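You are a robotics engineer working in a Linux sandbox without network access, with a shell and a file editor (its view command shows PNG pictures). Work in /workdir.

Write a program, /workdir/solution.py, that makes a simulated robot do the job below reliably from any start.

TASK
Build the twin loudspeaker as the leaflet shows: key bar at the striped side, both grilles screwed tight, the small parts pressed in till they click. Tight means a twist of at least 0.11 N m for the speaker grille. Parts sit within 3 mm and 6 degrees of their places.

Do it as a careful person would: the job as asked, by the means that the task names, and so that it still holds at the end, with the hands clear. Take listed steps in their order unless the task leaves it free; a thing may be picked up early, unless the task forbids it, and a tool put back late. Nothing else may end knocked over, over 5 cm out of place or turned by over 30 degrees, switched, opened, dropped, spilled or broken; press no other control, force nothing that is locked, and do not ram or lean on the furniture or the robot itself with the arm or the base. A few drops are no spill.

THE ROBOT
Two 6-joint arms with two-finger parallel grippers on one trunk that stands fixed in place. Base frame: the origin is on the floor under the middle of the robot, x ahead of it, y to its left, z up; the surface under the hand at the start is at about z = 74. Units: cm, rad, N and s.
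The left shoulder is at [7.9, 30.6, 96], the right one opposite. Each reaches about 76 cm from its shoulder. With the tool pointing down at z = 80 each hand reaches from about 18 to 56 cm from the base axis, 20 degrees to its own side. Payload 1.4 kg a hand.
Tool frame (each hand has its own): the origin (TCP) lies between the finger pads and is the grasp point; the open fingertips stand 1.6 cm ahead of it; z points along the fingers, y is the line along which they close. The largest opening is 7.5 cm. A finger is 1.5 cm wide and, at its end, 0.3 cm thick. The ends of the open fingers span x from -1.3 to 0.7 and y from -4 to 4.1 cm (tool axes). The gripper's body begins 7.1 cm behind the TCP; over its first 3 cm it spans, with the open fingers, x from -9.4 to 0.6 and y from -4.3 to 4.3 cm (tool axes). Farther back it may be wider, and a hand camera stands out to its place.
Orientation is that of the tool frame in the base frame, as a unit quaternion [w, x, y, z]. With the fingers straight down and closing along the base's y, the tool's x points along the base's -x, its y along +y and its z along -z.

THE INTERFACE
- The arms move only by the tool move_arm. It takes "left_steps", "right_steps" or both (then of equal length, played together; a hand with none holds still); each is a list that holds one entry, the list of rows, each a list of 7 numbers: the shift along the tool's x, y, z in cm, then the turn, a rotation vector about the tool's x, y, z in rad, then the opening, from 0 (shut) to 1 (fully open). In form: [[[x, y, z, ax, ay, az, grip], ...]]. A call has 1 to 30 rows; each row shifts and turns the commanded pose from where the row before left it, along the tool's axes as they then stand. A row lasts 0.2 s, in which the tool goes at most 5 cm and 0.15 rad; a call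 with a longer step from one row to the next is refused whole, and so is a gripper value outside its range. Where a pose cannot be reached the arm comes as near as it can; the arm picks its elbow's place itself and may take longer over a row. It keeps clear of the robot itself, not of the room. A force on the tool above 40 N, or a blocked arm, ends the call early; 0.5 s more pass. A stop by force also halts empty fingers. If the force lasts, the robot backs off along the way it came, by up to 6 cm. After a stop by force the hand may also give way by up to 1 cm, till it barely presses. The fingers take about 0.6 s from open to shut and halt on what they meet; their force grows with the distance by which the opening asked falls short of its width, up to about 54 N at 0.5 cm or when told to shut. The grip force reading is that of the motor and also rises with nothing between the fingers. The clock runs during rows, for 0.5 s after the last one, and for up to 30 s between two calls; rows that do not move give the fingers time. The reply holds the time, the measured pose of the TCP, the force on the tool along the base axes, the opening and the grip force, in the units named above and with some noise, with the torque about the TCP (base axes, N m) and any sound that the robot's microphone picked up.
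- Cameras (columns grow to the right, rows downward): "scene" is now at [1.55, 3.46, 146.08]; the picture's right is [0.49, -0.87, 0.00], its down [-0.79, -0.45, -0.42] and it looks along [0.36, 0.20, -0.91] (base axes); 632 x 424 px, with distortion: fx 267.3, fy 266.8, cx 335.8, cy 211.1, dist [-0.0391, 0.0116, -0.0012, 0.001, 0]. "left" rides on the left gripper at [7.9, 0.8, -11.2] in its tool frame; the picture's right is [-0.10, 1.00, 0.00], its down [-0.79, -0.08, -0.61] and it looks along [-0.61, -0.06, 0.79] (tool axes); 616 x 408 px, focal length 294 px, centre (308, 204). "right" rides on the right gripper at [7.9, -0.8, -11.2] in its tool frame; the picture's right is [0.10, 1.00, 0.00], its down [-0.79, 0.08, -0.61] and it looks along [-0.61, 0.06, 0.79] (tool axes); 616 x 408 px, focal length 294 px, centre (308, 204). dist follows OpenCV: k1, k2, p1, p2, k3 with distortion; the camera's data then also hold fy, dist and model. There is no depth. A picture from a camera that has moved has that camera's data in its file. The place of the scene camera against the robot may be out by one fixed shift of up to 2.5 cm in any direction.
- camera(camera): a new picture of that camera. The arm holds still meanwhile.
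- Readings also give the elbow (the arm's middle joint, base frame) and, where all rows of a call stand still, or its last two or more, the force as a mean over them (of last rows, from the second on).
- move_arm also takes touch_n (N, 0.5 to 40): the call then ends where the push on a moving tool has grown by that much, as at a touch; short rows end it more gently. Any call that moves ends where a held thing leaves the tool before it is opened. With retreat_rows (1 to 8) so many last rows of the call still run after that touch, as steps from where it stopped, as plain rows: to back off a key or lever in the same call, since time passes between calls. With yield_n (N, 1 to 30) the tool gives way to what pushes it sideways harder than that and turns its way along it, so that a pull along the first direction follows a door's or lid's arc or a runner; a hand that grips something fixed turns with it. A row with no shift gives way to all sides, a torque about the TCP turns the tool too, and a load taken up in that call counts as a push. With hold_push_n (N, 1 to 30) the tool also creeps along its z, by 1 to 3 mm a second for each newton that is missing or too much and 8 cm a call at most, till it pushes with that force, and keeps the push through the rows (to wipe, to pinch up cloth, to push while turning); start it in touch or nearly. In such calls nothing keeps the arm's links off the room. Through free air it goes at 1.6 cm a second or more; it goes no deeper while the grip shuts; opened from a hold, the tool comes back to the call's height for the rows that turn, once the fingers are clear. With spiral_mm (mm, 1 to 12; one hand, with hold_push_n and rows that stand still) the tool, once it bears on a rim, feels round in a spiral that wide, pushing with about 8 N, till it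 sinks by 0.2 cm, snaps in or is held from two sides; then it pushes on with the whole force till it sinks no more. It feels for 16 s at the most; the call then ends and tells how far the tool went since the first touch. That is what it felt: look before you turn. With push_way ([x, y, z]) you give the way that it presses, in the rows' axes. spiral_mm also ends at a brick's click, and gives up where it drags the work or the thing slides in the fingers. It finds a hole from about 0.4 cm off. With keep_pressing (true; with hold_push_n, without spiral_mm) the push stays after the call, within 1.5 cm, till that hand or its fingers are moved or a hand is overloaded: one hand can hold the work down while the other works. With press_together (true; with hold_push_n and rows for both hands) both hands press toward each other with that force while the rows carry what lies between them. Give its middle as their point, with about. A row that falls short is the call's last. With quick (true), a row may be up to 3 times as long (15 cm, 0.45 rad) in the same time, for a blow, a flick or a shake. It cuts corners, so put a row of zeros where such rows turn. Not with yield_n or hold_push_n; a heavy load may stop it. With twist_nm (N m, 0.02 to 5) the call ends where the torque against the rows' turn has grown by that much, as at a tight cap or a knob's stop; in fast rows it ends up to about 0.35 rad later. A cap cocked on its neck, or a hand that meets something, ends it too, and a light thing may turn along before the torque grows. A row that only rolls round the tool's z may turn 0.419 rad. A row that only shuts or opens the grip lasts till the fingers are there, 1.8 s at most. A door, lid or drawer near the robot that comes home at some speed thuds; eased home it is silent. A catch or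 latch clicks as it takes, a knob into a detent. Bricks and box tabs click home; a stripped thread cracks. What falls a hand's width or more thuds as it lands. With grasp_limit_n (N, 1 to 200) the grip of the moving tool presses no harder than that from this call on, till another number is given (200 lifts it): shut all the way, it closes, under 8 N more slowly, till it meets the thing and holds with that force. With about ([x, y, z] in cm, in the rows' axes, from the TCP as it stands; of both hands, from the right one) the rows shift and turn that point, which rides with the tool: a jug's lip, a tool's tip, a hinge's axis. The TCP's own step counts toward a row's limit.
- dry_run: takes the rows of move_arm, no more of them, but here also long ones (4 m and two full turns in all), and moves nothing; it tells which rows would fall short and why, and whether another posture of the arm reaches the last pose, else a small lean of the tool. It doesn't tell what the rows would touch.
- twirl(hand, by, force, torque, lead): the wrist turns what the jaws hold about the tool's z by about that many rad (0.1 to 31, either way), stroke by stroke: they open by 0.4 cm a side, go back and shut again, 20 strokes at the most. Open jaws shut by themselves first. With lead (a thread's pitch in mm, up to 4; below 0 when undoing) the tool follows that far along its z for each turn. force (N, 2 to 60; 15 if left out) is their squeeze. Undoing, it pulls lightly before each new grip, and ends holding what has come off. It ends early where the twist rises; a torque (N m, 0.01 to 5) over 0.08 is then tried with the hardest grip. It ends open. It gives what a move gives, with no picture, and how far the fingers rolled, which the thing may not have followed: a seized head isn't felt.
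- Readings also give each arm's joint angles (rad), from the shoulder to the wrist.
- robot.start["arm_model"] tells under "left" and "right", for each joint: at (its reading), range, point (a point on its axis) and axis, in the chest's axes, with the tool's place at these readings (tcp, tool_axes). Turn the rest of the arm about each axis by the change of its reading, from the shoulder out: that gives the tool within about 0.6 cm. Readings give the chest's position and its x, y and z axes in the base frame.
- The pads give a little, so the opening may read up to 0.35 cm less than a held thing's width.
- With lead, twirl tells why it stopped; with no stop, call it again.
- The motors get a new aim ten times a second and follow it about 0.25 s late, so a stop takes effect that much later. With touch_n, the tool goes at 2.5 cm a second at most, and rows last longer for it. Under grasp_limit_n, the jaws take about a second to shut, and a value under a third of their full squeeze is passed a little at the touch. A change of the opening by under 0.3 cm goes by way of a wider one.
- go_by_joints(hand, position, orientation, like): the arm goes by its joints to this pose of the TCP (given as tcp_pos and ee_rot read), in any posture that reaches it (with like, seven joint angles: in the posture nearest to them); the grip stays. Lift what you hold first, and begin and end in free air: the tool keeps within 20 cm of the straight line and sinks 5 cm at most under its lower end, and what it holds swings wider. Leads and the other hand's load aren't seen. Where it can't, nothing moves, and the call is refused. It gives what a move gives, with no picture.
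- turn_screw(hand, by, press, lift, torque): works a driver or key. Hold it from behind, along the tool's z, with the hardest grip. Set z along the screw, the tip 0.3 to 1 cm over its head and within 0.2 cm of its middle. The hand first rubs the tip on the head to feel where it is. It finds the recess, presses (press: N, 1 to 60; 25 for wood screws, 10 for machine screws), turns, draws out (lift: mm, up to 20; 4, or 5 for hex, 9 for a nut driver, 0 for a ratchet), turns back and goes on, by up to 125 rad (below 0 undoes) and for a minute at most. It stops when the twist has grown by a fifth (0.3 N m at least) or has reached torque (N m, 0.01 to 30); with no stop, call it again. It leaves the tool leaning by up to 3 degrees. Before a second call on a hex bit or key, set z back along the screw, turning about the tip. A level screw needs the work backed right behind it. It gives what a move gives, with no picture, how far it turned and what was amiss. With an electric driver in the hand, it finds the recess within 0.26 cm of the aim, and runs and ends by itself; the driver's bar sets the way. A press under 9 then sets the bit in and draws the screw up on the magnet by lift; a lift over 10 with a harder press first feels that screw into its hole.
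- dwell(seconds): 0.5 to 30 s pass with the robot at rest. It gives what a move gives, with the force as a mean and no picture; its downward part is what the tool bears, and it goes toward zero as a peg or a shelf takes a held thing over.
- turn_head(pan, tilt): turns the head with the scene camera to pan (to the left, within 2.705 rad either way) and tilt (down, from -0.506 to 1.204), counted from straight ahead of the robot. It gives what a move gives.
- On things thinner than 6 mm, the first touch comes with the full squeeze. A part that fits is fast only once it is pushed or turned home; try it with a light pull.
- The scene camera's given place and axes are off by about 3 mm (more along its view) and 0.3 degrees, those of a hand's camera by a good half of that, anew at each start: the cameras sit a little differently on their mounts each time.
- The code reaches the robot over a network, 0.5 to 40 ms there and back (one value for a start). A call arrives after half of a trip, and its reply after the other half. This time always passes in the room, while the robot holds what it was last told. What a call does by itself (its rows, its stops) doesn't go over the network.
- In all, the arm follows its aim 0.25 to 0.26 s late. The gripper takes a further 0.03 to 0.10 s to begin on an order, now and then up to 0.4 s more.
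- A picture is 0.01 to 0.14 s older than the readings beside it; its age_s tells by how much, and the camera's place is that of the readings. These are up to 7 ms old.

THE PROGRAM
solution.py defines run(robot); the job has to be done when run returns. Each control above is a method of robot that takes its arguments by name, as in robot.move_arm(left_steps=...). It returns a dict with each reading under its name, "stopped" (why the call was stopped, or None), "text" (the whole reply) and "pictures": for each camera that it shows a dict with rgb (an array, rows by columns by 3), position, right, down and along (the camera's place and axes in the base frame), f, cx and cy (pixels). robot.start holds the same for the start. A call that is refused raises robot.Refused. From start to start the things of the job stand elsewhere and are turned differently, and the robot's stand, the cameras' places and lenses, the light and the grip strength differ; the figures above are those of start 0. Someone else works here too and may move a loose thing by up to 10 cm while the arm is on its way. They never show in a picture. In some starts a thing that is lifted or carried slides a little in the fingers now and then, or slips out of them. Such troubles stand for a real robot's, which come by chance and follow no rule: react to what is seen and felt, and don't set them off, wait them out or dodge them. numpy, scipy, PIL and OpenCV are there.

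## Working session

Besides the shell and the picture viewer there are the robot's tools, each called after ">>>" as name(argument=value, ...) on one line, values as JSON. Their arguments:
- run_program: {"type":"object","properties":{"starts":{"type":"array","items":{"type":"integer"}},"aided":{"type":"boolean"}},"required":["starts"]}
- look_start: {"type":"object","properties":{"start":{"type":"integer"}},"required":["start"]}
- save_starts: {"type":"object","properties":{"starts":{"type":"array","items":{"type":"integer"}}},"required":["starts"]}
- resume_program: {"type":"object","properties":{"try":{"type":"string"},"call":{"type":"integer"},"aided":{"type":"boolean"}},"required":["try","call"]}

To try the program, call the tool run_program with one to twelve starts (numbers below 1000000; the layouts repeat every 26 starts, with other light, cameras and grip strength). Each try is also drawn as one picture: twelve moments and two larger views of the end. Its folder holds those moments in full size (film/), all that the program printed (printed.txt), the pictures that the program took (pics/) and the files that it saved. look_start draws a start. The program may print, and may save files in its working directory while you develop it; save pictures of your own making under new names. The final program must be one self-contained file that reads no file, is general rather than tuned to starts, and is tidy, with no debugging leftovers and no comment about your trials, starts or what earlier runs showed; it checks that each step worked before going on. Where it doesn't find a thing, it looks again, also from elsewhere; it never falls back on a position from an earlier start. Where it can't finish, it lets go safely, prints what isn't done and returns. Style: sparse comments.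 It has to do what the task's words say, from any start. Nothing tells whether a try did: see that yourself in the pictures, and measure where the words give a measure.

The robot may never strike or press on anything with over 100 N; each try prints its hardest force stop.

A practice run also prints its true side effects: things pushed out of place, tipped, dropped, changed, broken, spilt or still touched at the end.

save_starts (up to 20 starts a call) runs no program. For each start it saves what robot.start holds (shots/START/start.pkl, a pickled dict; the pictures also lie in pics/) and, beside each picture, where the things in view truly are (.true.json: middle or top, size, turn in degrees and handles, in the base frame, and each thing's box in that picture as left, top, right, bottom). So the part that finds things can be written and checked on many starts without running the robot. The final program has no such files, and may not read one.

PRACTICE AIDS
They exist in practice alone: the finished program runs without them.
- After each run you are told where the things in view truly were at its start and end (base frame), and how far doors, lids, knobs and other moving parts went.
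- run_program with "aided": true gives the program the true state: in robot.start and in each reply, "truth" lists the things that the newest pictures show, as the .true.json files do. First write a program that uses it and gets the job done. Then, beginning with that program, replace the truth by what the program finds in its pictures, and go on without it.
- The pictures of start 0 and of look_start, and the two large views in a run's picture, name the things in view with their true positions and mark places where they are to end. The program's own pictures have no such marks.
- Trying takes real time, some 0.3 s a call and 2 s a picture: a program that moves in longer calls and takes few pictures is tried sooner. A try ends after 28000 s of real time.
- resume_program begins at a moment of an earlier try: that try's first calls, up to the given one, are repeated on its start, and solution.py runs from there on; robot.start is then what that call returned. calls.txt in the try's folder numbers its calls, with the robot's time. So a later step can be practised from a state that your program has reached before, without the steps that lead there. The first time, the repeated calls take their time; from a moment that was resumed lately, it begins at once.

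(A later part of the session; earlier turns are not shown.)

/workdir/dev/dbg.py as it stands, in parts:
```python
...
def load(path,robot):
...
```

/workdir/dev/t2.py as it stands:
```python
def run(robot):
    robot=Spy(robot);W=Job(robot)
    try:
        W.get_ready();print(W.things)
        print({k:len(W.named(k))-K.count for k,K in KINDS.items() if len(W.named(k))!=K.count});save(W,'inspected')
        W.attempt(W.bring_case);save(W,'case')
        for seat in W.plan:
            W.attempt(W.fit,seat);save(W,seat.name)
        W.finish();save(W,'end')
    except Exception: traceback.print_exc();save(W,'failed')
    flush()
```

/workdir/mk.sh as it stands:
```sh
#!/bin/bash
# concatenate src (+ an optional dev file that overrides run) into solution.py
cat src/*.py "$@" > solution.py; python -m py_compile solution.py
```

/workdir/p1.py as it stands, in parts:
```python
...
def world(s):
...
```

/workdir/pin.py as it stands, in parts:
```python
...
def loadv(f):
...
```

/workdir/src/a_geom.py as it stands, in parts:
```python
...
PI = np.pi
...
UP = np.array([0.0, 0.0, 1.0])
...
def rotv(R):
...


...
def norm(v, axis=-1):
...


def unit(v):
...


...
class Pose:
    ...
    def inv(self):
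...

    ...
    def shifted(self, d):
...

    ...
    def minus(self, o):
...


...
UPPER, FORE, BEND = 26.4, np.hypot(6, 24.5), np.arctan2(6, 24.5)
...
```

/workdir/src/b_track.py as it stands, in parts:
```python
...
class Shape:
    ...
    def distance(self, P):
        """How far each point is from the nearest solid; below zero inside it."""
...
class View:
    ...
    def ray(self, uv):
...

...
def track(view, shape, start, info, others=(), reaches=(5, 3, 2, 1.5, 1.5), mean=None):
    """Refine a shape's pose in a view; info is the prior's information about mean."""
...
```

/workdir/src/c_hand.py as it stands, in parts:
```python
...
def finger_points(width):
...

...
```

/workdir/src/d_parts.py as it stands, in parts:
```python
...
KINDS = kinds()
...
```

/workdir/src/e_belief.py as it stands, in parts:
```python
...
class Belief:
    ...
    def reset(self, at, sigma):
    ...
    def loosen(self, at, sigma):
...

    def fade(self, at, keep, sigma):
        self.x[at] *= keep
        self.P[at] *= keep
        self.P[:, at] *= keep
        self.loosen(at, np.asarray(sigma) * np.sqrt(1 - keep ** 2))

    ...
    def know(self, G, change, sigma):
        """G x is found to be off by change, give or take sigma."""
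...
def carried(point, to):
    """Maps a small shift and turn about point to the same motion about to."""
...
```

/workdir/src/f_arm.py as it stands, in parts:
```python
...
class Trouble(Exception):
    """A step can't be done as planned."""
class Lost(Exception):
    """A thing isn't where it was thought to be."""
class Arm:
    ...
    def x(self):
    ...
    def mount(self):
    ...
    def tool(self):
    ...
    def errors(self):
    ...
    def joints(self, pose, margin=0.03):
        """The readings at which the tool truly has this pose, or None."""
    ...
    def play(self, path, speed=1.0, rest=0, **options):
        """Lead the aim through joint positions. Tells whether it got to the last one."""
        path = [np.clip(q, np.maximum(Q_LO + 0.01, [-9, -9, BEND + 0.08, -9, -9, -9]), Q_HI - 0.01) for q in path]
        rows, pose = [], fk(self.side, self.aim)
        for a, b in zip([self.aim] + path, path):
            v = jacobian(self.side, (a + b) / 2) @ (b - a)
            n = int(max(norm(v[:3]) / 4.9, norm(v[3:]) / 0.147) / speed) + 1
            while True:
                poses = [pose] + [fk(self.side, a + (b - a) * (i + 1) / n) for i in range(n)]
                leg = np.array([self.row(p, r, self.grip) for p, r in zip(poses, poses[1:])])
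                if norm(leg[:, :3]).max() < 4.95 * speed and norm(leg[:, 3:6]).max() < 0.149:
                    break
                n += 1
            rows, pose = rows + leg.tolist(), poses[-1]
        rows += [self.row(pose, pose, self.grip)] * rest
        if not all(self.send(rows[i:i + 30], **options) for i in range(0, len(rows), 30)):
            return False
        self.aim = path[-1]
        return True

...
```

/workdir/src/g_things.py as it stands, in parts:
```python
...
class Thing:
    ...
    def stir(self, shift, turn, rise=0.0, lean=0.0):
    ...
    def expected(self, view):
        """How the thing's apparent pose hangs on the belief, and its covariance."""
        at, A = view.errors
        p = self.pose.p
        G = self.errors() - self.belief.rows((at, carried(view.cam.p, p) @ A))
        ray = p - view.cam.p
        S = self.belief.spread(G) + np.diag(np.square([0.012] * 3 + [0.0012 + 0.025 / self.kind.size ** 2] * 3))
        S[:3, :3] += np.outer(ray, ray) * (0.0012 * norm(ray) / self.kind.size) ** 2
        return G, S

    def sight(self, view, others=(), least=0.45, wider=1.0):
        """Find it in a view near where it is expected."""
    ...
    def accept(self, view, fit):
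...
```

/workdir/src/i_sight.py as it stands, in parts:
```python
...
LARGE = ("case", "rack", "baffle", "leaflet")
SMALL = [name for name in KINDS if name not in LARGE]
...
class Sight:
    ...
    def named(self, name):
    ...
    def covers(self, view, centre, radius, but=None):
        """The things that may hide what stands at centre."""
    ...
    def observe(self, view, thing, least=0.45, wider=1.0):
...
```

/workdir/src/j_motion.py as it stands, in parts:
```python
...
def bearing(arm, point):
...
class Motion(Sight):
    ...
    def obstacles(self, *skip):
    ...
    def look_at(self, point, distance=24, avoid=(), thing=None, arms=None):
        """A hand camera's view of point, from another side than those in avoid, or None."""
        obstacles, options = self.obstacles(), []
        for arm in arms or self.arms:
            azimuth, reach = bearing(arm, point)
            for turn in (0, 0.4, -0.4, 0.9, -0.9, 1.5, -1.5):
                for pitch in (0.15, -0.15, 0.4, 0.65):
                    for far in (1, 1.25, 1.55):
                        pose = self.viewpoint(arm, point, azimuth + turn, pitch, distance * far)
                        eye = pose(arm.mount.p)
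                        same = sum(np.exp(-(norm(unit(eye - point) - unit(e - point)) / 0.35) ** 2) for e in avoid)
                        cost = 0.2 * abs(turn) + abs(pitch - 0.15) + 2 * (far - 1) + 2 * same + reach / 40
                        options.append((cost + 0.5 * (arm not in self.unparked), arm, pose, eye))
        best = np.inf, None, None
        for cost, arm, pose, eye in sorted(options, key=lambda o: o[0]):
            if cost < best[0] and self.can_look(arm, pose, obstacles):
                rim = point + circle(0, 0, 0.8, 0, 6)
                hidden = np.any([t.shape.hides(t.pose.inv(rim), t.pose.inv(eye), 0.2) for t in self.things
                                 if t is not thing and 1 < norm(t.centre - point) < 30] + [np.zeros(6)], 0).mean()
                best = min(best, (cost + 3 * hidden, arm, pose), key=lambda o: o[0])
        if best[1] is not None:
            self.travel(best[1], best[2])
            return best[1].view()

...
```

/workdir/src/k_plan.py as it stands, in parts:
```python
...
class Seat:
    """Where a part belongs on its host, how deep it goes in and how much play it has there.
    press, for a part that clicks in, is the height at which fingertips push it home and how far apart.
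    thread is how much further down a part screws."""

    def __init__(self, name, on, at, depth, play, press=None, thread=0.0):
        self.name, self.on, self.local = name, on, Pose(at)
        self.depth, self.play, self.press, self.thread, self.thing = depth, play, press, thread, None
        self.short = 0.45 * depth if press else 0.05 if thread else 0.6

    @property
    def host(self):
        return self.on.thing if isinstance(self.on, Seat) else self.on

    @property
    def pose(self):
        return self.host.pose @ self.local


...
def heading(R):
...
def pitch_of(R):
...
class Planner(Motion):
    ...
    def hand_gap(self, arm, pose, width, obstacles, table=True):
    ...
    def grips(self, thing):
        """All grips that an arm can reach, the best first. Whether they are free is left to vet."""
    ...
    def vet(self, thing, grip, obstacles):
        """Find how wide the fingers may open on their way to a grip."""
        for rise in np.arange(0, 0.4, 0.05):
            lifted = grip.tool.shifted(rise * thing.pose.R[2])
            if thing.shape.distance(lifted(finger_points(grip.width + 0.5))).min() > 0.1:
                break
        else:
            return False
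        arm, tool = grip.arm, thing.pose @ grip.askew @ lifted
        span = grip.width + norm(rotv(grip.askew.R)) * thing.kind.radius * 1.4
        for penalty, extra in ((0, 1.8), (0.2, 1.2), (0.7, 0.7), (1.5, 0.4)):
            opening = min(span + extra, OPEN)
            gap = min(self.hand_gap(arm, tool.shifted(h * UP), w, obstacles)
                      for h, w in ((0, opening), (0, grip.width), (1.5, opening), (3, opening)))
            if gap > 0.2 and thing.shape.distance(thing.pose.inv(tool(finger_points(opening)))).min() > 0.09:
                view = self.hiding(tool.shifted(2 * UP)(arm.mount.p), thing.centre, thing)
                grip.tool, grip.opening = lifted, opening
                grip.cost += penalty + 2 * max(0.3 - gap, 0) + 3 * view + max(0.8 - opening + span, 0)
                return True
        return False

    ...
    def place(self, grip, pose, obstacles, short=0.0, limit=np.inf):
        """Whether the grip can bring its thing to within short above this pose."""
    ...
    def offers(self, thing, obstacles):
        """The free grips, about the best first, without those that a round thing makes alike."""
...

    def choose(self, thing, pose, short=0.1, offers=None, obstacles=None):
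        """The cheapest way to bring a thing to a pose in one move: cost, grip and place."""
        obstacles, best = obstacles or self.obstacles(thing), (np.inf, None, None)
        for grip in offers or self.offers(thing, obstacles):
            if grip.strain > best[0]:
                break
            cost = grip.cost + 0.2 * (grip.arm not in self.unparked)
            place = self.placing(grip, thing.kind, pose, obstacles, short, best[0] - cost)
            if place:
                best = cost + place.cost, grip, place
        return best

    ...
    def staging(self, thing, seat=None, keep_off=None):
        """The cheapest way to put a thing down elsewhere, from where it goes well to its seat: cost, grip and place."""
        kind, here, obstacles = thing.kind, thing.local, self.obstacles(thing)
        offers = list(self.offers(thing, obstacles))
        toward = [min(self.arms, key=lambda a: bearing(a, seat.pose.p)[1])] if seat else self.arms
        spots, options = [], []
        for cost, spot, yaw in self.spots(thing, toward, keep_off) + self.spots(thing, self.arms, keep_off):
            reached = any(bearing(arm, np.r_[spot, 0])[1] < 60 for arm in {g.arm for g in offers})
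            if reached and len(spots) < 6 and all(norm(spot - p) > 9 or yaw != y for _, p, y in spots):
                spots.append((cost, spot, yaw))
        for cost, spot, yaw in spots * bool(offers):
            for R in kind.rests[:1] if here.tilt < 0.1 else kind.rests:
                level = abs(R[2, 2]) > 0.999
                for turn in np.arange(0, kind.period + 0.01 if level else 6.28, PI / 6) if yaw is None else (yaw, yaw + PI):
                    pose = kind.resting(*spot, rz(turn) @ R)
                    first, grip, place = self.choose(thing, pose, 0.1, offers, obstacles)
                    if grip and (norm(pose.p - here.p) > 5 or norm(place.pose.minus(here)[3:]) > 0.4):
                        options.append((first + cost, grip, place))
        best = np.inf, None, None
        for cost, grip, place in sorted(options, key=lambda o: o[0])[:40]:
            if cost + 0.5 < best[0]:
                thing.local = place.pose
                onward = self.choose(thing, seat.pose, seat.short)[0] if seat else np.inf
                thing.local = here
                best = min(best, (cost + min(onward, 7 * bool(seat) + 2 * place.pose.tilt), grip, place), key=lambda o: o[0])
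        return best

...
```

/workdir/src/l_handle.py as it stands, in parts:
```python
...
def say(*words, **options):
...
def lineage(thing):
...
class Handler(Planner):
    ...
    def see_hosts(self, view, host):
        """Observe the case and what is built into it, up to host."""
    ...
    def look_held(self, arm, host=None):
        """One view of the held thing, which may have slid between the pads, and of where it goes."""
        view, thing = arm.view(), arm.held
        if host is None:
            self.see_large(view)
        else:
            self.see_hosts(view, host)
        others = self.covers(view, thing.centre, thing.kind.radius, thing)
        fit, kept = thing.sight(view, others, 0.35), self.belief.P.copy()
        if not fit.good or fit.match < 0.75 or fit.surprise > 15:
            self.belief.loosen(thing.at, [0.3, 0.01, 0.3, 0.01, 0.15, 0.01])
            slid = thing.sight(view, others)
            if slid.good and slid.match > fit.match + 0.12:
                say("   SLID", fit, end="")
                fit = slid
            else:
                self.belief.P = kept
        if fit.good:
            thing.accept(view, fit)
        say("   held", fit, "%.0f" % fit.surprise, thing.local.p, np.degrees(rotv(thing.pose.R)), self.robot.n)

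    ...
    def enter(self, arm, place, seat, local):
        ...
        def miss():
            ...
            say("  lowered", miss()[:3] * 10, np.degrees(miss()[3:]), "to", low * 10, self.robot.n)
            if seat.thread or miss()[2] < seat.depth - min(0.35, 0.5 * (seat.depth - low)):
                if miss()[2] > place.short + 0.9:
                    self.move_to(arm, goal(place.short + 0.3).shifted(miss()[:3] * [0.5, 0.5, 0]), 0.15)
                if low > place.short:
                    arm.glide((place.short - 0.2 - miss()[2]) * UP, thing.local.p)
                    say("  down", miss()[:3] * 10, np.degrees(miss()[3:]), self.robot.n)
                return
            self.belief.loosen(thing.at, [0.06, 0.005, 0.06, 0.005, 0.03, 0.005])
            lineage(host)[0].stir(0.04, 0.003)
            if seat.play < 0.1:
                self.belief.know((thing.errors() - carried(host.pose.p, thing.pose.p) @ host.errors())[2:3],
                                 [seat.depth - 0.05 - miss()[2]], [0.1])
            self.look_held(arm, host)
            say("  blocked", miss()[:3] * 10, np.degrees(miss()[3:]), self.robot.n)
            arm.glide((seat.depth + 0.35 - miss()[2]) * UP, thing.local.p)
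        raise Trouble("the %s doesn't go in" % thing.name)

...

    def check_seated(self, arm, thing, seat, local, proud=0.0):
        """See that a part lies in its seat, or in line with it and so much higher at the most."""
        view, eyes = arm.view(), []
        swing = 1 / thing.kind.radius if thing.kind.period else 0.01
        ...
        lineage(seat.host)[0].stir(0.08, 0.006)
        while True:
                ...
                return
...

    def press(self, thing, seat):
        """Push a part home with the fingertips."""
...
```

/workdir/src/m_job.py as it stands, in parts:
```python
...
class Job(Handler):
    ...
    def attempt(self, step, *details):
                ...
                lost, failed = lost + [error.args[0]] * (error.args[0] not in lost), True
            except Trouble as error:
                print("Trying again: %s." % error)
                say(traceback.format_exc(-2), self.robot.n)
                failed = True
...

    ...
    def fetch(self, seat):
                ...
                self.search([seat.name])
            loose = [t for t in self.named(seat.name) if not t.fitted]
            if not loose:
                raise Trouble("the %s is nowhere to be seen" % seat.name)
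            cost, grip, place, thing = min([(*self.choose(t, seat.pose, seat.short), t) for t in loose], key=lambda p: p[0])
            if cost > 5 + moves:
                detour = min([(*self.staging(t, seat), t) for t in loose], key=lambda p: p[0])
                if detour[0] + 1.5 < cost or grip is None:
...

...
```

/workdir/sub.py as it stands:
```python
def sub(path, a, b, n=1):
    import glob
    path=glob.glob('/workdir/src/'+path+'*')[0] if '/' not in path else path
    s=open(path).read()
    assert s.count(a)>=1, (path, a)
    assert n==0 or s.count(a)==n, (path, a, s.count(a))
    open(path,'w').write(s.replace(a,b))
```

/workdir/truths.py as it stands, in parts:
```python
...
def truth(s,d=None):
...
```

```bash
cd /workdir; cat > depth.py <<'E'
# free-depth offset of held / about-to-be-gripped things against the belief
from pin import *
import collections
np.set_printoptions(precision=1,suppress=True,linewidth=170)
R=collections.defaultdict(list)
for run in sys.argv[1:]:
  for f in sorted(glob.glob('runs/%s/v*.pkl'%run)):
    d=pickle.load(open(f,'rb'))
    if d['side']=='head': continue
    cam=Pose(*d['cam']);T=[(n,Pose(p,Rr),held,fitted) for n,p,Rr,sure,fitted,held in d['things']]
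    for n,pose,held,fitted in T:
        q=cam.inv(pose(KINDS[n].centre))
        if n in SMALL and not fitted and norm(q)<17.5 and abs(q[0])<2:
            v=loadv(f);ray=unit(pose.p-cam.p)
            S=np.diag(np.square([.06,.06,.06,.015,.015,.01]));S[:3,:3]+=np.outer(ray,ray)*1.0
            oth=[(KINDS[m].shape,p,-.012) for m,p,_,_ in T if m in('case','baffle') ]
            fit=track(v,KINDS[n].shape,pose,np.linalg.inv(S),oth,(3,2,2,1.5,1.5,1.5))
            R[n,held].append((int(f[-8:-4]),np.degrees(np.arccos(-ray[2])),10*(fit.pose.p-pose.p)@ray,fit.match))
for k in sorted(R):
    a=np.array(R[k]);print(k,len(a),'median %.1f'%np.median(a[:,2]),' '.join('%d:%.0f°:%.0f(%.0f)'%(n,e,x,100*m) for n,e,x,m in a[::max(1,len(a)//9)]))
E
timeout 500 python depth.py 01[6-9]_start* 02[0-9]_start2 2>&1 | tail -40; timeout 500 python depth.py $(cd runs; ls -d 01[6-9]_start* 02[0-8]_start2) | cut -c1-220
```

```text
('amplifier', False) 15 median -0.1 8:26°:0(0) 70:36°:-0(63) 70:35°:-0(64) 176:35°:1(68) 179:42°:0(67) 192:35°:-0(65) 207:36°:-0(66) 223:36°:-0(64) 176:35°:0(67) 191:36°:-1(65) 214:39°:4(26) 179:42°:0(65) 184:41°:-0(67) 195:35°:-1(63) 202:39°:0(70)
('amplifier', True) 18 median -0.1 61:42°:0(64) 60:42°:0(64) 183:41°:-0(68) 197:41°:0(68) 214:41°:-0(68) 181:42°:-0(68) 197:39°:-0(71) 211:38°:-2(59) 206:39°:-1(58)
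('battery', False) 6 median 0.2 92:36°:0(0) 141:34°:7(4) 141:34°:-3(1) 145:36°:1(81) 155:39°:-0(76) 171:38°:0(57)
('battery', True) 3 median 0.4 161:40°:-0(73) 165:38°:1(58) 168:39°:0(62)
('driver', False) 38 median 0.0 8:18°:0(0) 220:9°:0(0) 679:36°:-2(10) 463:7°:0(0) 501:7°:0(0) 539:6°:0(0) 578:6°:0(0) 617:6°:0(0) 480:8°:0(0) 507:36°:0(87)
('driver', True) 6 median 0.3 657:35°:-0(89) 661:35°:0(79) 511:36°:0(88) 514:36°:0(84) 538:35°:0(78) 544:35°:0(74)
('grille', False) 44 median 0.1 48:9°:0(0) 682:31°:1(85) 702:32°:-0(83) 597:26°:0(81) 628:31°:1(71) 556:34°:0(85) 596:25°:0(79) 631:31°:-0(72) 677:46°:-0(86) 737:26°:0(87) 770:26°:-0(84)
('grille', True) 40 median -0.1 564:33°:-1(59) 575:33°:-0(80) 583:33°:-1(82) 597:33°:1(80) 608:33°:0(75) 617:33°:-2(78) 632:33°:-1(80) 650:33°:2(77) 659:33°:1(83) 563:41°:-0(60)
('knob', False) 6 median -0.2 965:51°:-3(82) 970:61°:-4(83) 1043:56°:5(66) 1046:32°:3(66) 1052:39°:-0(77) 1060:39°:0(76)
('knob', True) 18 median -1.4 975:60°:-3(76) 984:61°:-1(80) 993:62°:2(75) 997:62°:-4(75) 1009:62°:-3(76) 1013:63°:-1(72) 1025:62°:-2(79) 1030:63°:-1(70) 1065:39°:-0(90)
('pad', False) 4 median 0.9 104:32°:1(87) 118:37°:-10(95) 123:32°:1(90) 136:37°:8(15)
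('pad', True) 6 median 0.5 107:39°:1(69) 111:39°:1(93) 115:37°:0(95) 126:39°:1(81) 130:39°:1(88) 133:37°:0(89)
('radio', False) 6 median 0.4 226:33°:1(81) 238:33°:-1(19) 220:40°:0(75) 264:46°:10(9) 224:33°:1(80) 229:39°:-0(69)
('radio', True) 13 median -0.5 229:39°:-0(70) 233:39°:-0(68) 224:47°:-1(52) 228:43°:-1(66) 235:44°:-1(63) 244:44°:-1(63) 253:42°:-0(61) 233:39°:-1(62) 243:39°:-1(65) 252:38°:-1(64) 262:37°:-1(69) 272:37°:-0(69) 281:37°:-0(66)
('red', False) 6 median 0.0 9:22°:0(0) 15:11°:0(0) 32:36°:0(0) 1717:18°:0(0) 1760:18°:0(0) 1774:24°:0(0)
('rivet', False) 46 median 0.8 27:13°:0(0) 87:33°:2(64) 393:33°:3(75) 470:34°:1(74) 563:39°:-1(12) 631:46°:1(71) 395:32°:-1(74) 455:39°:3(65) 1748:12°:0(0) 1813:19°:0(0)
('rivet', True) 36 median 0.6 77:38°:1(70) 340:38°:2(64) 359:37°:1(69) 429:52°:0(77) 481:46°:-8(40) 520:45°:-4(41) 559:43°:12(22) 597:43°:8(25) 636:43°:-8(39)
('tube', False) 7 median 2.1 808:47°:3(67) 818:51°:1(67) 827:48°:2(66) 813:48°:3(66) 819:56°:1(65) 826:56°:1(68) 848:50°:3(79)
('tube', True) 2 median 1.3 833:57°:2(75) 839:56°:1(74)
('tweeter', False) 4 median 0.7 858:40°:1(83) 864:48°:-1(78) 870:47°:0(79) 933:42°:2(85)
('tweeter', True) 10 median 0.7 875:48°:1(85) 885:47°:1(81) 894:48°:1(82) 902:48°:1(81) 908:47°:1(82) 910:47°:0(83) 917:47°:0(80) 920:47°:1(82) 922:48°:0(83) 925:48°:1(83)
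('white', False) 6 median -3.7 9:37°:0(0) 1118:46°:-2(73) 1122:55°:-1(57) 1212:49°:-5(26) 1214:30°:-13(33) 1216:30°:-6(34)
('white', True) 10 median -2.4 1127:55°:-4(57) 1135:57°:-3(62) 1137:57°:-5(51) 1147:57°:-2(61) 1149:58°:-6(57) 1159:57°:-1(63) 1168:58°:0(62) 1178:58°:-5(52) 1188:58°:-2(66) 1197:59°:3(54)
('yellow', False) 29 median 0.0 597:26°:0(0) 415:27°:-1(79) 481:24°:0(0) 510:25°:0(0) 539:25°:0(0) 568:25°:0(0) 597:25°:0(0) 626:25°:0(0) 484:25°:0(0) 1089:40°:5(77)
('yellow', True) 2 median 1.1 1094:40°:1(71) 1099:41°:1(80)
('amplifier', False) 15 median -0.1 8:26°:0(0) 70:36°:-0(63) 70:35°:-0(64) 176:35°:1(68) 179:42°:0(67) 192:35°:-0(65) 207:36°:-0(66) 223:36°:-0(64) 176:35°:0(67) 191:36°:-1(65) 214:39°:4(26) 179:42°:0(65) 184:41°:-0(67) 
('amplifier', True) 18 median -0.1 61:42°:0(64) 60:42°:0(64) 183:41°:-0(68) 197:41°:0(68) 214:41°:-0(68) 181:42°:-0(68) 197:39°:-0(71) 211:38°:-2(59) 206:39°:-1(58)
('battery', False) 6 median 0.2 92:36°:0(0) 141:34°:7(4) 141:34°:-3(1) 145:36°:1(81) 155:39°:-0(76) 171:38°:0(57)
('battery', True) 3 median 0.4 161:40°:-0(73) 165:38°:1(58) 168:39°:0(62)
('driver', False) 38 median 0.0 8:18°:0(0) 220:9°:0(0) 679:36°:-2(10) 463:7°:0(0) 501:7°:0(0) 539:6°:0(0) 578:6°:0(0) 617:6°:0(0) 480:8°:0(0) 507:36°:0(87)
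('driver', True) 6 median 0.3 657:35°:-0(89) 661:35°:0(79) 511:36°:0(88) 514:36°:0(84) 538:35°:0(78) 544:35°:0(74)
('grille', False) 44 median 0.1 48:9°:0(0) 682:31°:1(85) 702:32°:-0(83) 597:26°:0(81) 628:31°:1(71) 556:34°:0(85) 596:25°:0(79) 631:31°:-0(72) 677:46°:-0(86) 737:26°:0(87) 770:26°:-0(84)
('grille', True) 40 median -0.1 564:33°:-1(59) 575:33°:-0(80) 583:33°:-1(82) 597:33°:1(80) 608:33°:0(75) 617:33°:-2(78) 632:33°:-1(80) 650:33°:2(77) 659:33°:1(83) 563:41°:-0(60)
('pad', False) 4 median 0.9 104:32°:1(87) 118:37°:-10(95) 123:32°:1(90) 136:37°:8(15)
('pad', True) 6 median 0.5 107:39°:1(69) 111:39°:1(93) 115:37°:0(95) 126:39°:1(81) 130:39°:1(88) 133:37°:0(89)
('radio', False) 6 median 0.4 226:33°:1(81) 238:33°:-1(19) 220:40°:0(75) 264:46°:10(9) 224:33°:1(80) 229:39°:-0(69)
('radio', True) 13 median -0.5 229:39°:-0(70) 233:39°:-0(68) 224:47°:-1(52) 228:43°:-1(66) 235:44°:-1(63) 244:44°:-1(63) 253:42°:-0(61) 233:39°:-1(62) 243:39°:-1(65) 252:38°:-1(64) 262:37°:-1(69) 272:37°:-0(69) 281:37°:-
('red', False) 3 median 0.0 9:22°:0(0) 15:11°:0(0) 32:36°:0(0)
('rivet', False) 40 median 1.1 27:13°:0(0) 72:32°:5(68) 357:33°:2(74) 427:32°:4(73) 495:32°:4(74) 563:39°:-1(12) 627:46°:1(68) 369:32°:2(66) 415:53°:-2(69) 459:46°:1(64)
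('rivet', True) 36 median 0.6 77:38°:1(70) 340:38°:2(64) 359:37°:1(69) 429:52°:0(77) 481:46°:-8(40) 520:45°:-4(41) 559:43°:12(22) 597:43°:8(25) 636:43°:-8(39)
('tube', False) 7 median 2.1 808:47°:3(67) 818:51°:1(67) 827:48°:2(66) 813:48°:3(66) 819:56°:1(65) 826:56°:1(68) 848:50°:3(79)
('tube', True) 2 median 1.3 833:57°:2(75) 839:56°:1(74)
('tweeter', False) 4 median 0.7 858:40°:1(83) 864:48°:-1(78) 870:47°:0(79) 933:42°:2(85)
('tweeter', True) 10 median 0.7 875:48°:1(85) 885:47°:1(81) 894:48°:1(82) 902:48°:1(81) 908:47°:1(82) 910:47°:0(83) 917:47°:0(80) 920:47°:1(82) 922:48°:0(83) 925:48°:1(83)
('white', False) 1 median 0.0 9:37°:0(0)
('yellow', False) 26 median 0.0 597:26°:0(0) 405:20°:0(0) 424:27°:-2(78) 481:24°:0(0) 501:25°:0(0) 520:25°:0(0) 539:25°:0(0) 559:25°:0(0) 578:26°:0(0) 597:25°:0(0) 617:26°:0(0) 636:26°:0(0) 484:25°:0(0)
```

```bash
cd /workdir; cat > e1.py <<'E'
from sub import sub
sub('g_','''        S[:3, :3] += np.outer(ray, ray) * (0.0012 * norm(ray) / self.kind.size) ** 2
''','''        blur = 0.0012 if self.name in LARGE else (0.003 if self.kind.size > 4.5 else 0.005) * (1 + isinstance(self.parent, Arm))
        S[:3, :3] += np.outer(ray, ray) * (blur * norm(ray) / self.kind.size) ** 2
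''')
sub('f_','''            n = int(max(norm(v[:3]) / 4.9, norm(v[3:]) / 0.147) / speed) + 1
''','''            pace = min(speed, np.interp(min(a[2], b[2]) - BEND, [0.3, 0.7], [0.2, 1]))
            n = int(max(norm(v[:3]) / 4.9, norm(v[3:]) / 0.147, abs(b[2] - a[2]) / 0.2) / pace) + 1
''')
sub('j_','''                best = min(best, (cost + 3 * hidden, arm, pose), key=lambda o: o[0])
''','''                stretch = max(BEND + 0.7 - arm.joints(pose)[2], 0)
                best = min(best, (cost + 3 * hidden + 2 * stretch, arm, pose), key=lambda o: o[0])
''')
sub('l_','''            self.belief.loosen(thing.at, [0.3, 0.01, 0.3, 0.01, 0.15, 0.01])
            slid = thing.sight(view, others)
            if slid.good and slid.match > fit.match + 0.12:
''','''            self.belief.loosen(thing.at, [0.06, 0.01, 0.06, 0.01, 0.12, 0.01])
            self.belief.loosen_along(thing.at, 0.4 * arm.tool.R[2] * [1, 0, 1])
            slid = thing.sight(view, others)
            if slid.good and slid.match > max(fit.match + 0.15, 0.55):
''')
sub('e_','''    def fade(self''','''    def loosen_along(self, at, way):
        way = np.pad(way, (0, 3))
        self.P[at, at] += np.outer(way, way)

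    def fade(self''')
sub('l_','''            self.belief.loosen(thing.at, [0.06, 0.005, 0.06, 0.005, 0.03, 0.005])
            lineage(host)[0].stir(0.04, 0.003)
            if seat.play < 0.1:
                self.belief.know((thing.errors() - carried(host.pose.p, thing.pose.p) @ host.errors())[2:3],
                                 [seat.depth - 0.05 - miss()[2]], [0.1])
            self.look_held(arm, host)
''','''            self.belief.loosen(thing.at, [0.03, 0.005, 0.03, 0.005, 0.005, 0.005])
            lineage(host)[0].stir(0.04, 0.003)
            self.look_held(arm, host)
            if seat.play < 0.1 and miss()[2] > seat.depth:
                self.belief.loosen_along(thing.at, 0.15 * unit(thing.local.p - arm.mount.p))
                self.belief.know((thing.errors() - carried(host.pose.p, thing.pose.p) @ host.errors())[2:3],
                                 [seat.depth - miss()[2]], [0.05])
''')
old=open('src/l_handle.py').read();a=old.index('    def check_seated(');b=old.index('    def press(')
new='''    def locate(self, thing):
        """Pin down a part on the case by looking from several sides."""
        eyes, good = [], 0
        self.belief.reset(thing.at, [0.4, 0.4, 0.5, 0.15, 0.15, 0.15 * bool(thing.kind.period) + 0.01])
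        while good < 3:
            view = len(eyes) < 5 and self.look_at(thing.centre, 16 + thing.kind.size / 2, eyes, thing)
            if not view:
                raise Lost(thing)
            eyes.append(view.cam.p)
            self.see_hosts(view, thing.parent)
            fit = self.observe(view, thing, 0.5)
            good += fit.good
            say("  locate", fit, thing.local.p, np.degrees(rotv(thing.local.R)), self.robot.n)

    def check_seated(self, arm, thing, seat, local, proud=0.0):
        """See that a part lies in its seat, or in line with it and so much higher at the most."""
        view, fits = arm.view(), []
        swing = 1 / thing.kind.radius if thing.kind.period else 0.01
        snug = [0.6 * seat.play, 0.6 * seat.play, 0.04 + 0.4 * proud, 0.008 + 0.03 * proud, 0.008 + 0.03 * proud, 0.6 * seat.play * swing]
        lineage(seat.host)[0].stir(0.08, 0.006)
        self.see_hosts(view, seat.host)
        thing.local = local.shifted(0.4 * proud * UP)
        for sigma in ([0.3, 0.3, 0.4, 0.08, 0.08, 0.3 * swing], snug):
            self.belief.reset(thing.at, sigma)
            fits.append(thing.sight(view, self.covers(view, thing.centre, thing.kind.radius, thing), 0.4))
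        say("  seated?", fits, [round(f.surprise) for f in fits], [((seat.host.pose.inv @ f.pose).minus(local) * [10, 10, 10, 57, 57, 57]).round(1) for f in fits], self.robot.n)
        if thing.clicked or fits[1].good and fits[1].match > fits[0].match - 0.12:
            return thing.accept(view, fits[1]) if proud and fits[1].good else None
        if fits[0].good:
            thing.local = seat.host.pose.inv @ fits[0].pose
        self.locate(thing)
        off, angle = thing.local.p - local.p, norm(rotv(thing.local.R @ local.R.T)[:3 if thing.kind.period else 2])
        if norm(off[:2]) > 0.25 or off[2] > 0.22 + proud or angle > 0.085 + 0.12 / thing.kind.size + 0.2 * proud:
            raise Trouble("the %s sits askew" % thing.name)

'''
open('src/l_handle.py','w').write(old[:a]+new+old[b:])
sub('m_','''            loose = [t for t in self.named(seat.name) if not t.fitted]
''','''            loose = [t for t in self.named(seat.name) if not t.fitted]
            loose = [t for t in loose if t.parent is not None] or loose
''')
sub('m_','''            cost, grip, place, thing = min([(*self.choose(t, seat.pose, seat.short), t) for t in loose], key=lambda p: p[0])
            if cost > 5 + moves:
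''','''            cost, grip, place, thing = min([(*self.choose(t, seat.pose, seat.short, fine=seat.fine), t) for t in loose], key=lambda p: p[0])
            if cost > 3.5 + moves:
''')
sub('k_','''        self.short = 0.45 * depth if press else 0.05 if thread else 0.6
''','''        self.short, self.fine = 0.45 * depth if press else 0.05 if thread else 0.6, play < 0.1
''')
sub('k_','''    def choose(self, thing, pose, short=0.1, offers=None, obstacles=None):
        """The cheapest way to bring a thing to a pose in one move: cost, grip and place."""
''','''    def choose(self, thing, pose, short=0.1, offers=None, obstacles=None, fine=False):
        """The cheapest way to bring a thing to a pose in one move: cost, grip and place.
        A fine fit wants the camera to look down steeply, since it can't tell distance."""
''')
sub('k_','''            cost = grip.cost + 0.2 * (grip.arm not in self.unparked)
''','''            pitch = pitch_of(grip.tool.R) if fine else min(pitch_of(grip.tool.R) - 0.4, 0.6)
            cost = grip.cost + 0.2 * (grip.arm not in self.unparked) + 16 * max(pitch - 0.3, 0) * (abs(pose.R[2, 2]) > 0.999)
''')
sub('k_','''self.choose(thing, seat.pose, seat.short)[0] if seat''','''self.choose(thing, seat.pose, seat.short, fine=seat.fine)[0] if seat''')
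E
python e1.py; grep -n "def choose" -A16 src/k_plan.py
```

```text
177:    def choose(self, thing, pose, short=0.1, offers=None, obstacles=None, fine=False):
178-        """The cheapest way to bring a thing to a pose in one move: cost, grip and place.
179-        A fine fit wants the camera to look down steeply, since it can't tell distance."""
180-        obstacles, best = obstacles or self.obstacles(thing), (np.inf, None, None)
181-        for grip in offers or self.offers(thing, obstacles):
182-            if grip.strain > best[0]:
183-                break
184-            pitch = pitch_of(grip.tool.R) if fine else min(pitch_of(grip.tool.R) - 0.4, 0.6)
185-            cost = grip.cost + 0.2 * (grip.arm not in self.unparked) + 16 * max(pitch - 0.3, 0) * (abs(pose.R[2, 2]) > 0.999)
186-            place = self.placing(grip, thing.kind, pose, obstacles, short, best[0] - cost)
187-            if place:
188-                best = cost + place.cost, grip, place
189-        return best
190-
191-    def room_at(self, points, but, keep_off=None):
192-        """How far each point of the table is from everything on it, and from the case if it stood at keep_off."""
193-        P = np.c_[points, np.full(len(points), TABLE + 0.3)]
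```

```bash
cd /workdir; cat > e1.py <<'E'
from sub import sub
sub('k_','''fine=False):
        """The cheapest way to bring a thing to a pose in one move: cost, grip and place.
        A fine fit wants the camera to look down steeply, since it can't tell distance."""
''','''lean=np.inf):
        """The cheapest way to bring a thing to a pose in one move: cost, grip and place."""
''')
sub('k_','''            pitch = pitch_of(grip.tool.R) if fine else min(pitch_of(grip.tool.R) - 0.4, 0.6)
            cost = grip.cost + 0.2 * (grip.arm not in self.unparked) + 16 * max(pitch - 0.3, 0) * (abs(pose.R[2, 2]) > 0.999)
''','''            cost = grip.cost + 0.2 * (grip.arm not in self.unparked) + 20 * max(pitch_of(grip.tool.R) - lean, 0)
''')
sub('k_','''        self.short, self.fine = 0.45 * depth if press else 0.05 if thread else 0.6, play < 0.1
''','''        self.short = 0.45 * depth if press else 0.05 if thread else 0.6
        self.lean = 0.3 if play < 0.15 else 0.6
''')
sub('k_','''    thread is how much further down a part screws."""''','''    thread is how much further down a part screws. The finer the fit, the less the hand should lean,
    since its camera can't tell distance."""''')
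sub('k_','fine=seat.fine','lean=seat.lean')
sub('m_','fine=seat.fine','lean=seat.lean')
sub('k_','''        for rise in np.arange(0, 0.4, 0.05):
            lifted = grip.tool.shifted(rise * thing.pose.R[2])
            if thing.shape.distance(lifted(finger_points(grip.width + 0.5))).min() > 0.1:
                break
''','''        for rise in np.arange(0, 0.4 if thing.parent is None else 0.6, 0.05):
            lifted = grip.tool.shifted(rise * thing.pose.R[2])
            if thing.shape.distance(lifted(finger_points(grip.width + 0.5))).min() > 0.1 and (
                    thing.parent is None or self.hand_gap(grip.arm, thing.pose @ lifted, grip.width + 0.4, obstacles) > 0.2):
                break
''')
sub('m_','''            except Trouble as error:
                print("Trying again''','''            except Trouble as error:
                if "nowhere" in str(error): raise
                print("Trying again''')
E
python e1.py; ./mk.sh dev/dbg.py dev/t2.py; timeout 280 python p1.py 25 0 > /tmp/a.txt 2>&1 & timeout 280 python p1.py 5 6 1 7 > /tmp/b.txt 2>&1; wait; cat /tmp/a.txt /tmp/b.txt
```

```text
===== 25 [case at 32.6, 26.8] -180.0
case to [26.  0. 74.] 90.00000000000001 [] cost 4.4
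shift case at 32.6, 26.8 left pitch 10 [26.  0. 74.] tilt 0
      askew 0 back 11.3 open 2.0 cost 3.0
shift pad at 51.8, 34.4 left pitch 10 [42. -6. 74.] tilt 0
     16.9s
shift pad at 65.6, 73.1 left pitch 56 [46. 42. 74.] tilt 0
      askew 8 back 1.8 open 4.8 cost 5.3
     13.4s
shift tweeter at 57.4, -1.5 right pitch 26 [44. 10. 74.] tilt 0
===== 0 [case at 39.8, 34.9] 84.0
shift pad at 44.2, 80.5 left pitch 46 [24. 56. 74.] tilt 0
     3.1s
TROUBLE battery no way to move the battery
shift rivet at 38.5, -17.0 right pitch 10 [34.  2. 74.] tilt 0
     3.2s
shift rivet at 44.1, -18.4 right pitch 10 [34.  2. 74.] tilt 0
shift rivet at 64.8, 18.8 left pitch 33 [52. 26. 74.] tilt 0
shift tube at 60.7, 3.6 left pitch 33 [40. 56. 74.] tilt 0
shift white at 54.4, -1.8 right pitch 26 [32.  2. 74.] tilt 0
===== 5 [case at 54.7, 17.0] -90.0
case to [38. 14. 74.] -14.575902817237393 [driver at 36.0, 14.0] cost 7.7
shift driver at 36.0, 14.0 left pitch 10 [48. 42. 74.] tilt 0
shift case at 54.7, 17.0 left pitch 10 [38. 14. 74.] tilt 0
      askew 0 back 11.3 open 2.0 cost 3.2
TROUBLE battery no way to move the battery
shift amplifier at 63.9, 58.0 left pitch 40 [41.9 56.3 74. ] tilt 0
shift rivet at 67.3, -10.5 right pitch 40 [30.  0. 74.] tilt 0
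shift driver at 67.4, -0.3 left pitch 52 [38. 30. 74.] tilt 0
shift grille at 55.8, -27.1 right pitch 10 [30. -0. 74.] tilt 0
shift tweeter at 60.1, -19.6 right pitch 18 [32. -4. 74.] tilt 0
shift white at 62.0, -10.1 right pitch 26 [36. -0. 74.] tilt 0
shift red at 68.6, 8.6 left pitch 46 [48. 26. 74.] tilt 0
===== 6 [case at 57.0, 4.7] 91.0
case to [38. 18. 74.] 165.51255302707239 [battery at 36.6, 20.8, amplifier at 41.8, 13.6] cost 10.8
shift battery at 36.6, 20.8 left pitch 10 [36. 36. 74.] tilt 0
shift amplifier at 41.8, 13.6 left pitch 10 [46.3 46.1 74. ] tilt 0
shift case at 57.0, 4.7 left pitch 18 [38. 18. 74.] tilt 0
      askew 0 back 0.0 open 2.0 cost 2.7
shift radio at 69.5, -28.7 right pitch 40 [28. -8. 74.] tilt 0
shift rivet at 45.0, -32.8 right pitch 10 [36.  0. 74.] tilt 0
     5.0s
shift rivet at 65.6, -11.7 right pitch 33 [38.  2. 74.] tilt 0
shift grille at 34.4, -31.4 right pitch 10 [34.  2. 74.] tilt 0
shift tube at 46.0, -53.7 right pitch 10 [36.  0. 74.] tilt 0
shift yellow at 67.4, -3.6 right pitch 46 [38.  2. 74.] tilt 0
     4.1s
shift red at 53.3, -10.0 right pitch 10 [38.  2. 74.] tilt 0
===== 1 [case at 63.1, -4.6] -93.0
case to [36. 14. 74.] -92.74107640413646 [baffle at 43.7, 15.5] cost 13.8
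shift baffle at 43.7, 15.5 left pitch 10 [35.5 40.  74. ] tilt 0
shift case at 63.1, -4.6 right pitch 33 [36. 14. 74.] tilt 0
      askew 0 back 11.5 open 2.0 cost 4.8
shift pad at 65.9, 39.1 left pitch 33 [52. 28. 74.] tilt 0
     4.8s
shift rivet at 46.7, -9.3 right pitch 10 [34. -4. 74.] tilt 0
     6.0s
shift rivet at 38.2, -30.0 right pitch 10 [34. -6. 74.] tilt 0
     3.6s
shift rivet at 64.8, -46.0 right pitch 33 [ 48. -32.  74.] tilt 0
shift driver at 72.7, -45.7 right pitch 52 [ 44. -32.  74.] tilt 0
shift grille at 47.7, -42.1 right pitch 10 [ 36. -12.  74.] tilt 0
shift knob at 67.4, -39.5 right pitch 33 [ 48. -38.  74.] tilt 0
shift yellow at 58.2, -55.1 right pitch 26 [ 44. -50.  74.] tilt 0
===== 7 [case at 53.2, 11.4] -98.0
case to [36.  4. 74.] -158.15627012722942 [driver at 35.4, 6.9] cost 10.3
shift driver at 35.4, 6.9 right pitch 10 [ 30. -14.  74.] tilt 0
shift case at 53.2, 11.4 left pitch 10 [36.  4. 74.] tilt 0
      askew 0 back 11.3 open 2.0 cost 3.3
shift rivet at 72.5, -12.8 right pitch 52 [38. 20. 74.] tilt 0
shift tube at 64.3, -12.6 right pitch 33 [36. 20. 74.] tilt 0
```

```bash
cd /workdir; cat > p3.py <<'E'
from p1 import *
np.set_printoptions(precision=2,suppress=True)
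for s in (0,5):
  W=world(s);t=W.named('battery')[0];print(s,t,np.degrees(t.pose.yaw),[bearing(a,t.centre) for a in W.arms],[x for x in truth(s) if 'batt' in x['name']])
  print([u for u in W.things if norm(u.centre-t.centre)<13],W.named('leaflet')[0].pose.p,W.named('leaflet')[0].pose.yaw)
  G=W.grips(t);ob=W.obstacles(t);print(len(G),len(list(W.offers(t,ob))))
  for g in G[:10]:
    tool=t.pose@g.onset
    print('  ',g.arm.side,round(g.cost,1),np.degrees([heading(tool.R),pitch_of(tool.R)]).round(),[(u.name,round(W.hand_gap(g.arm,tool,g.width+1,W.obstacles(*[x for x in W.things if x is not u])),2)) for u in W.things if u is not t and W.hand_gap(g.arm,tool,g.width+1,W.obstacles(*[x for x in W.things if x is not u]),False)<.3])
E
timeout 300 python p3.py
```

```text
0 battery at 51.9, 61.8 139.5972352597532 [(np.float64(0.6054712924091064), np.float64(55.806344080309934)), (np.float64(1.1071069564425648), np.float64(102.59535758322095))] [{'name': 'battery pack', 'centre': [52.7, 60.6, 74.9], 'size': [7.0, 3.7, 1.8], 'yaw': -41.0, 'tilt': 0, 'foot_top_z': [74.0, 75.8]}]
[battery at 51.9, 61.8] [60.57 44.4  74.  ] 0.09453933380598548
0 0
5 battery at 64.6, 26.2 88.78923836025545 [(np.float64(-0.06539870208400347), np.float64(58.75755973919966)), (np.float64(0.7638679271462825), np.float64(81.1890342346473))] [{'name': 'battery pack', 'centre': [62.8, 24.0, 74.9], 'size': [7.0, 3.7, 1.8], 'yaw': 90.0, 'tilt': 0, 'foot_top_z': [74.0, 75.8], 'box': [314, 132, 321, 139]}]
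[battery at 64.6, 26.2] [73.81  6.63 74.  ] -0.08533149357043517
0 0
```

```bash
cd /workdir; cat > e1.py <<'E'
from sub import sub
sub('d_','[((0, 0, 1.0), PI / 2, 3.7, 0.9)], 0.06)','[((0, 0, 1.0), PI / 2, 3.7, 0.9), ((0, 0, 1.0), 0, 7.0, 0.9)], 0.06)')
sub('k_','if far > 60 and abs(off) < (0.1 if any_way else 1.6):','if far > (60 if abs(off) < 0.8 else 52) and abs(off) < (0.1 if any_way else 1.6):')
E
python e1.py; ./mk.sh dev/dbg.py dev/t2.py; timeout 200 python p1.py 0 5 2>&1 | grep -A1 -i "batt\|TROUB\|==="; cp -r src /tmp/src_bg; (nice -n 19 python p1.py 2 3 4 8 9 10 11 12 13 14 15 16 17 18 19 20 21 22 23 24 > /tmp/all.txt 2>&1 &) ; sleep 5
```

```text
===== 0 [case at 39.8, 34.9] 84.0
shift pad at 44.2, 80.5 left pitch 46 [24. 56. 74.] tilt 0
--
===== 5 [case at 54.7, 17.0] -90.0
case to [38. 14. 74.] -14.575902817237393 [driver at 36.0, 14.0] cost 7.7
```

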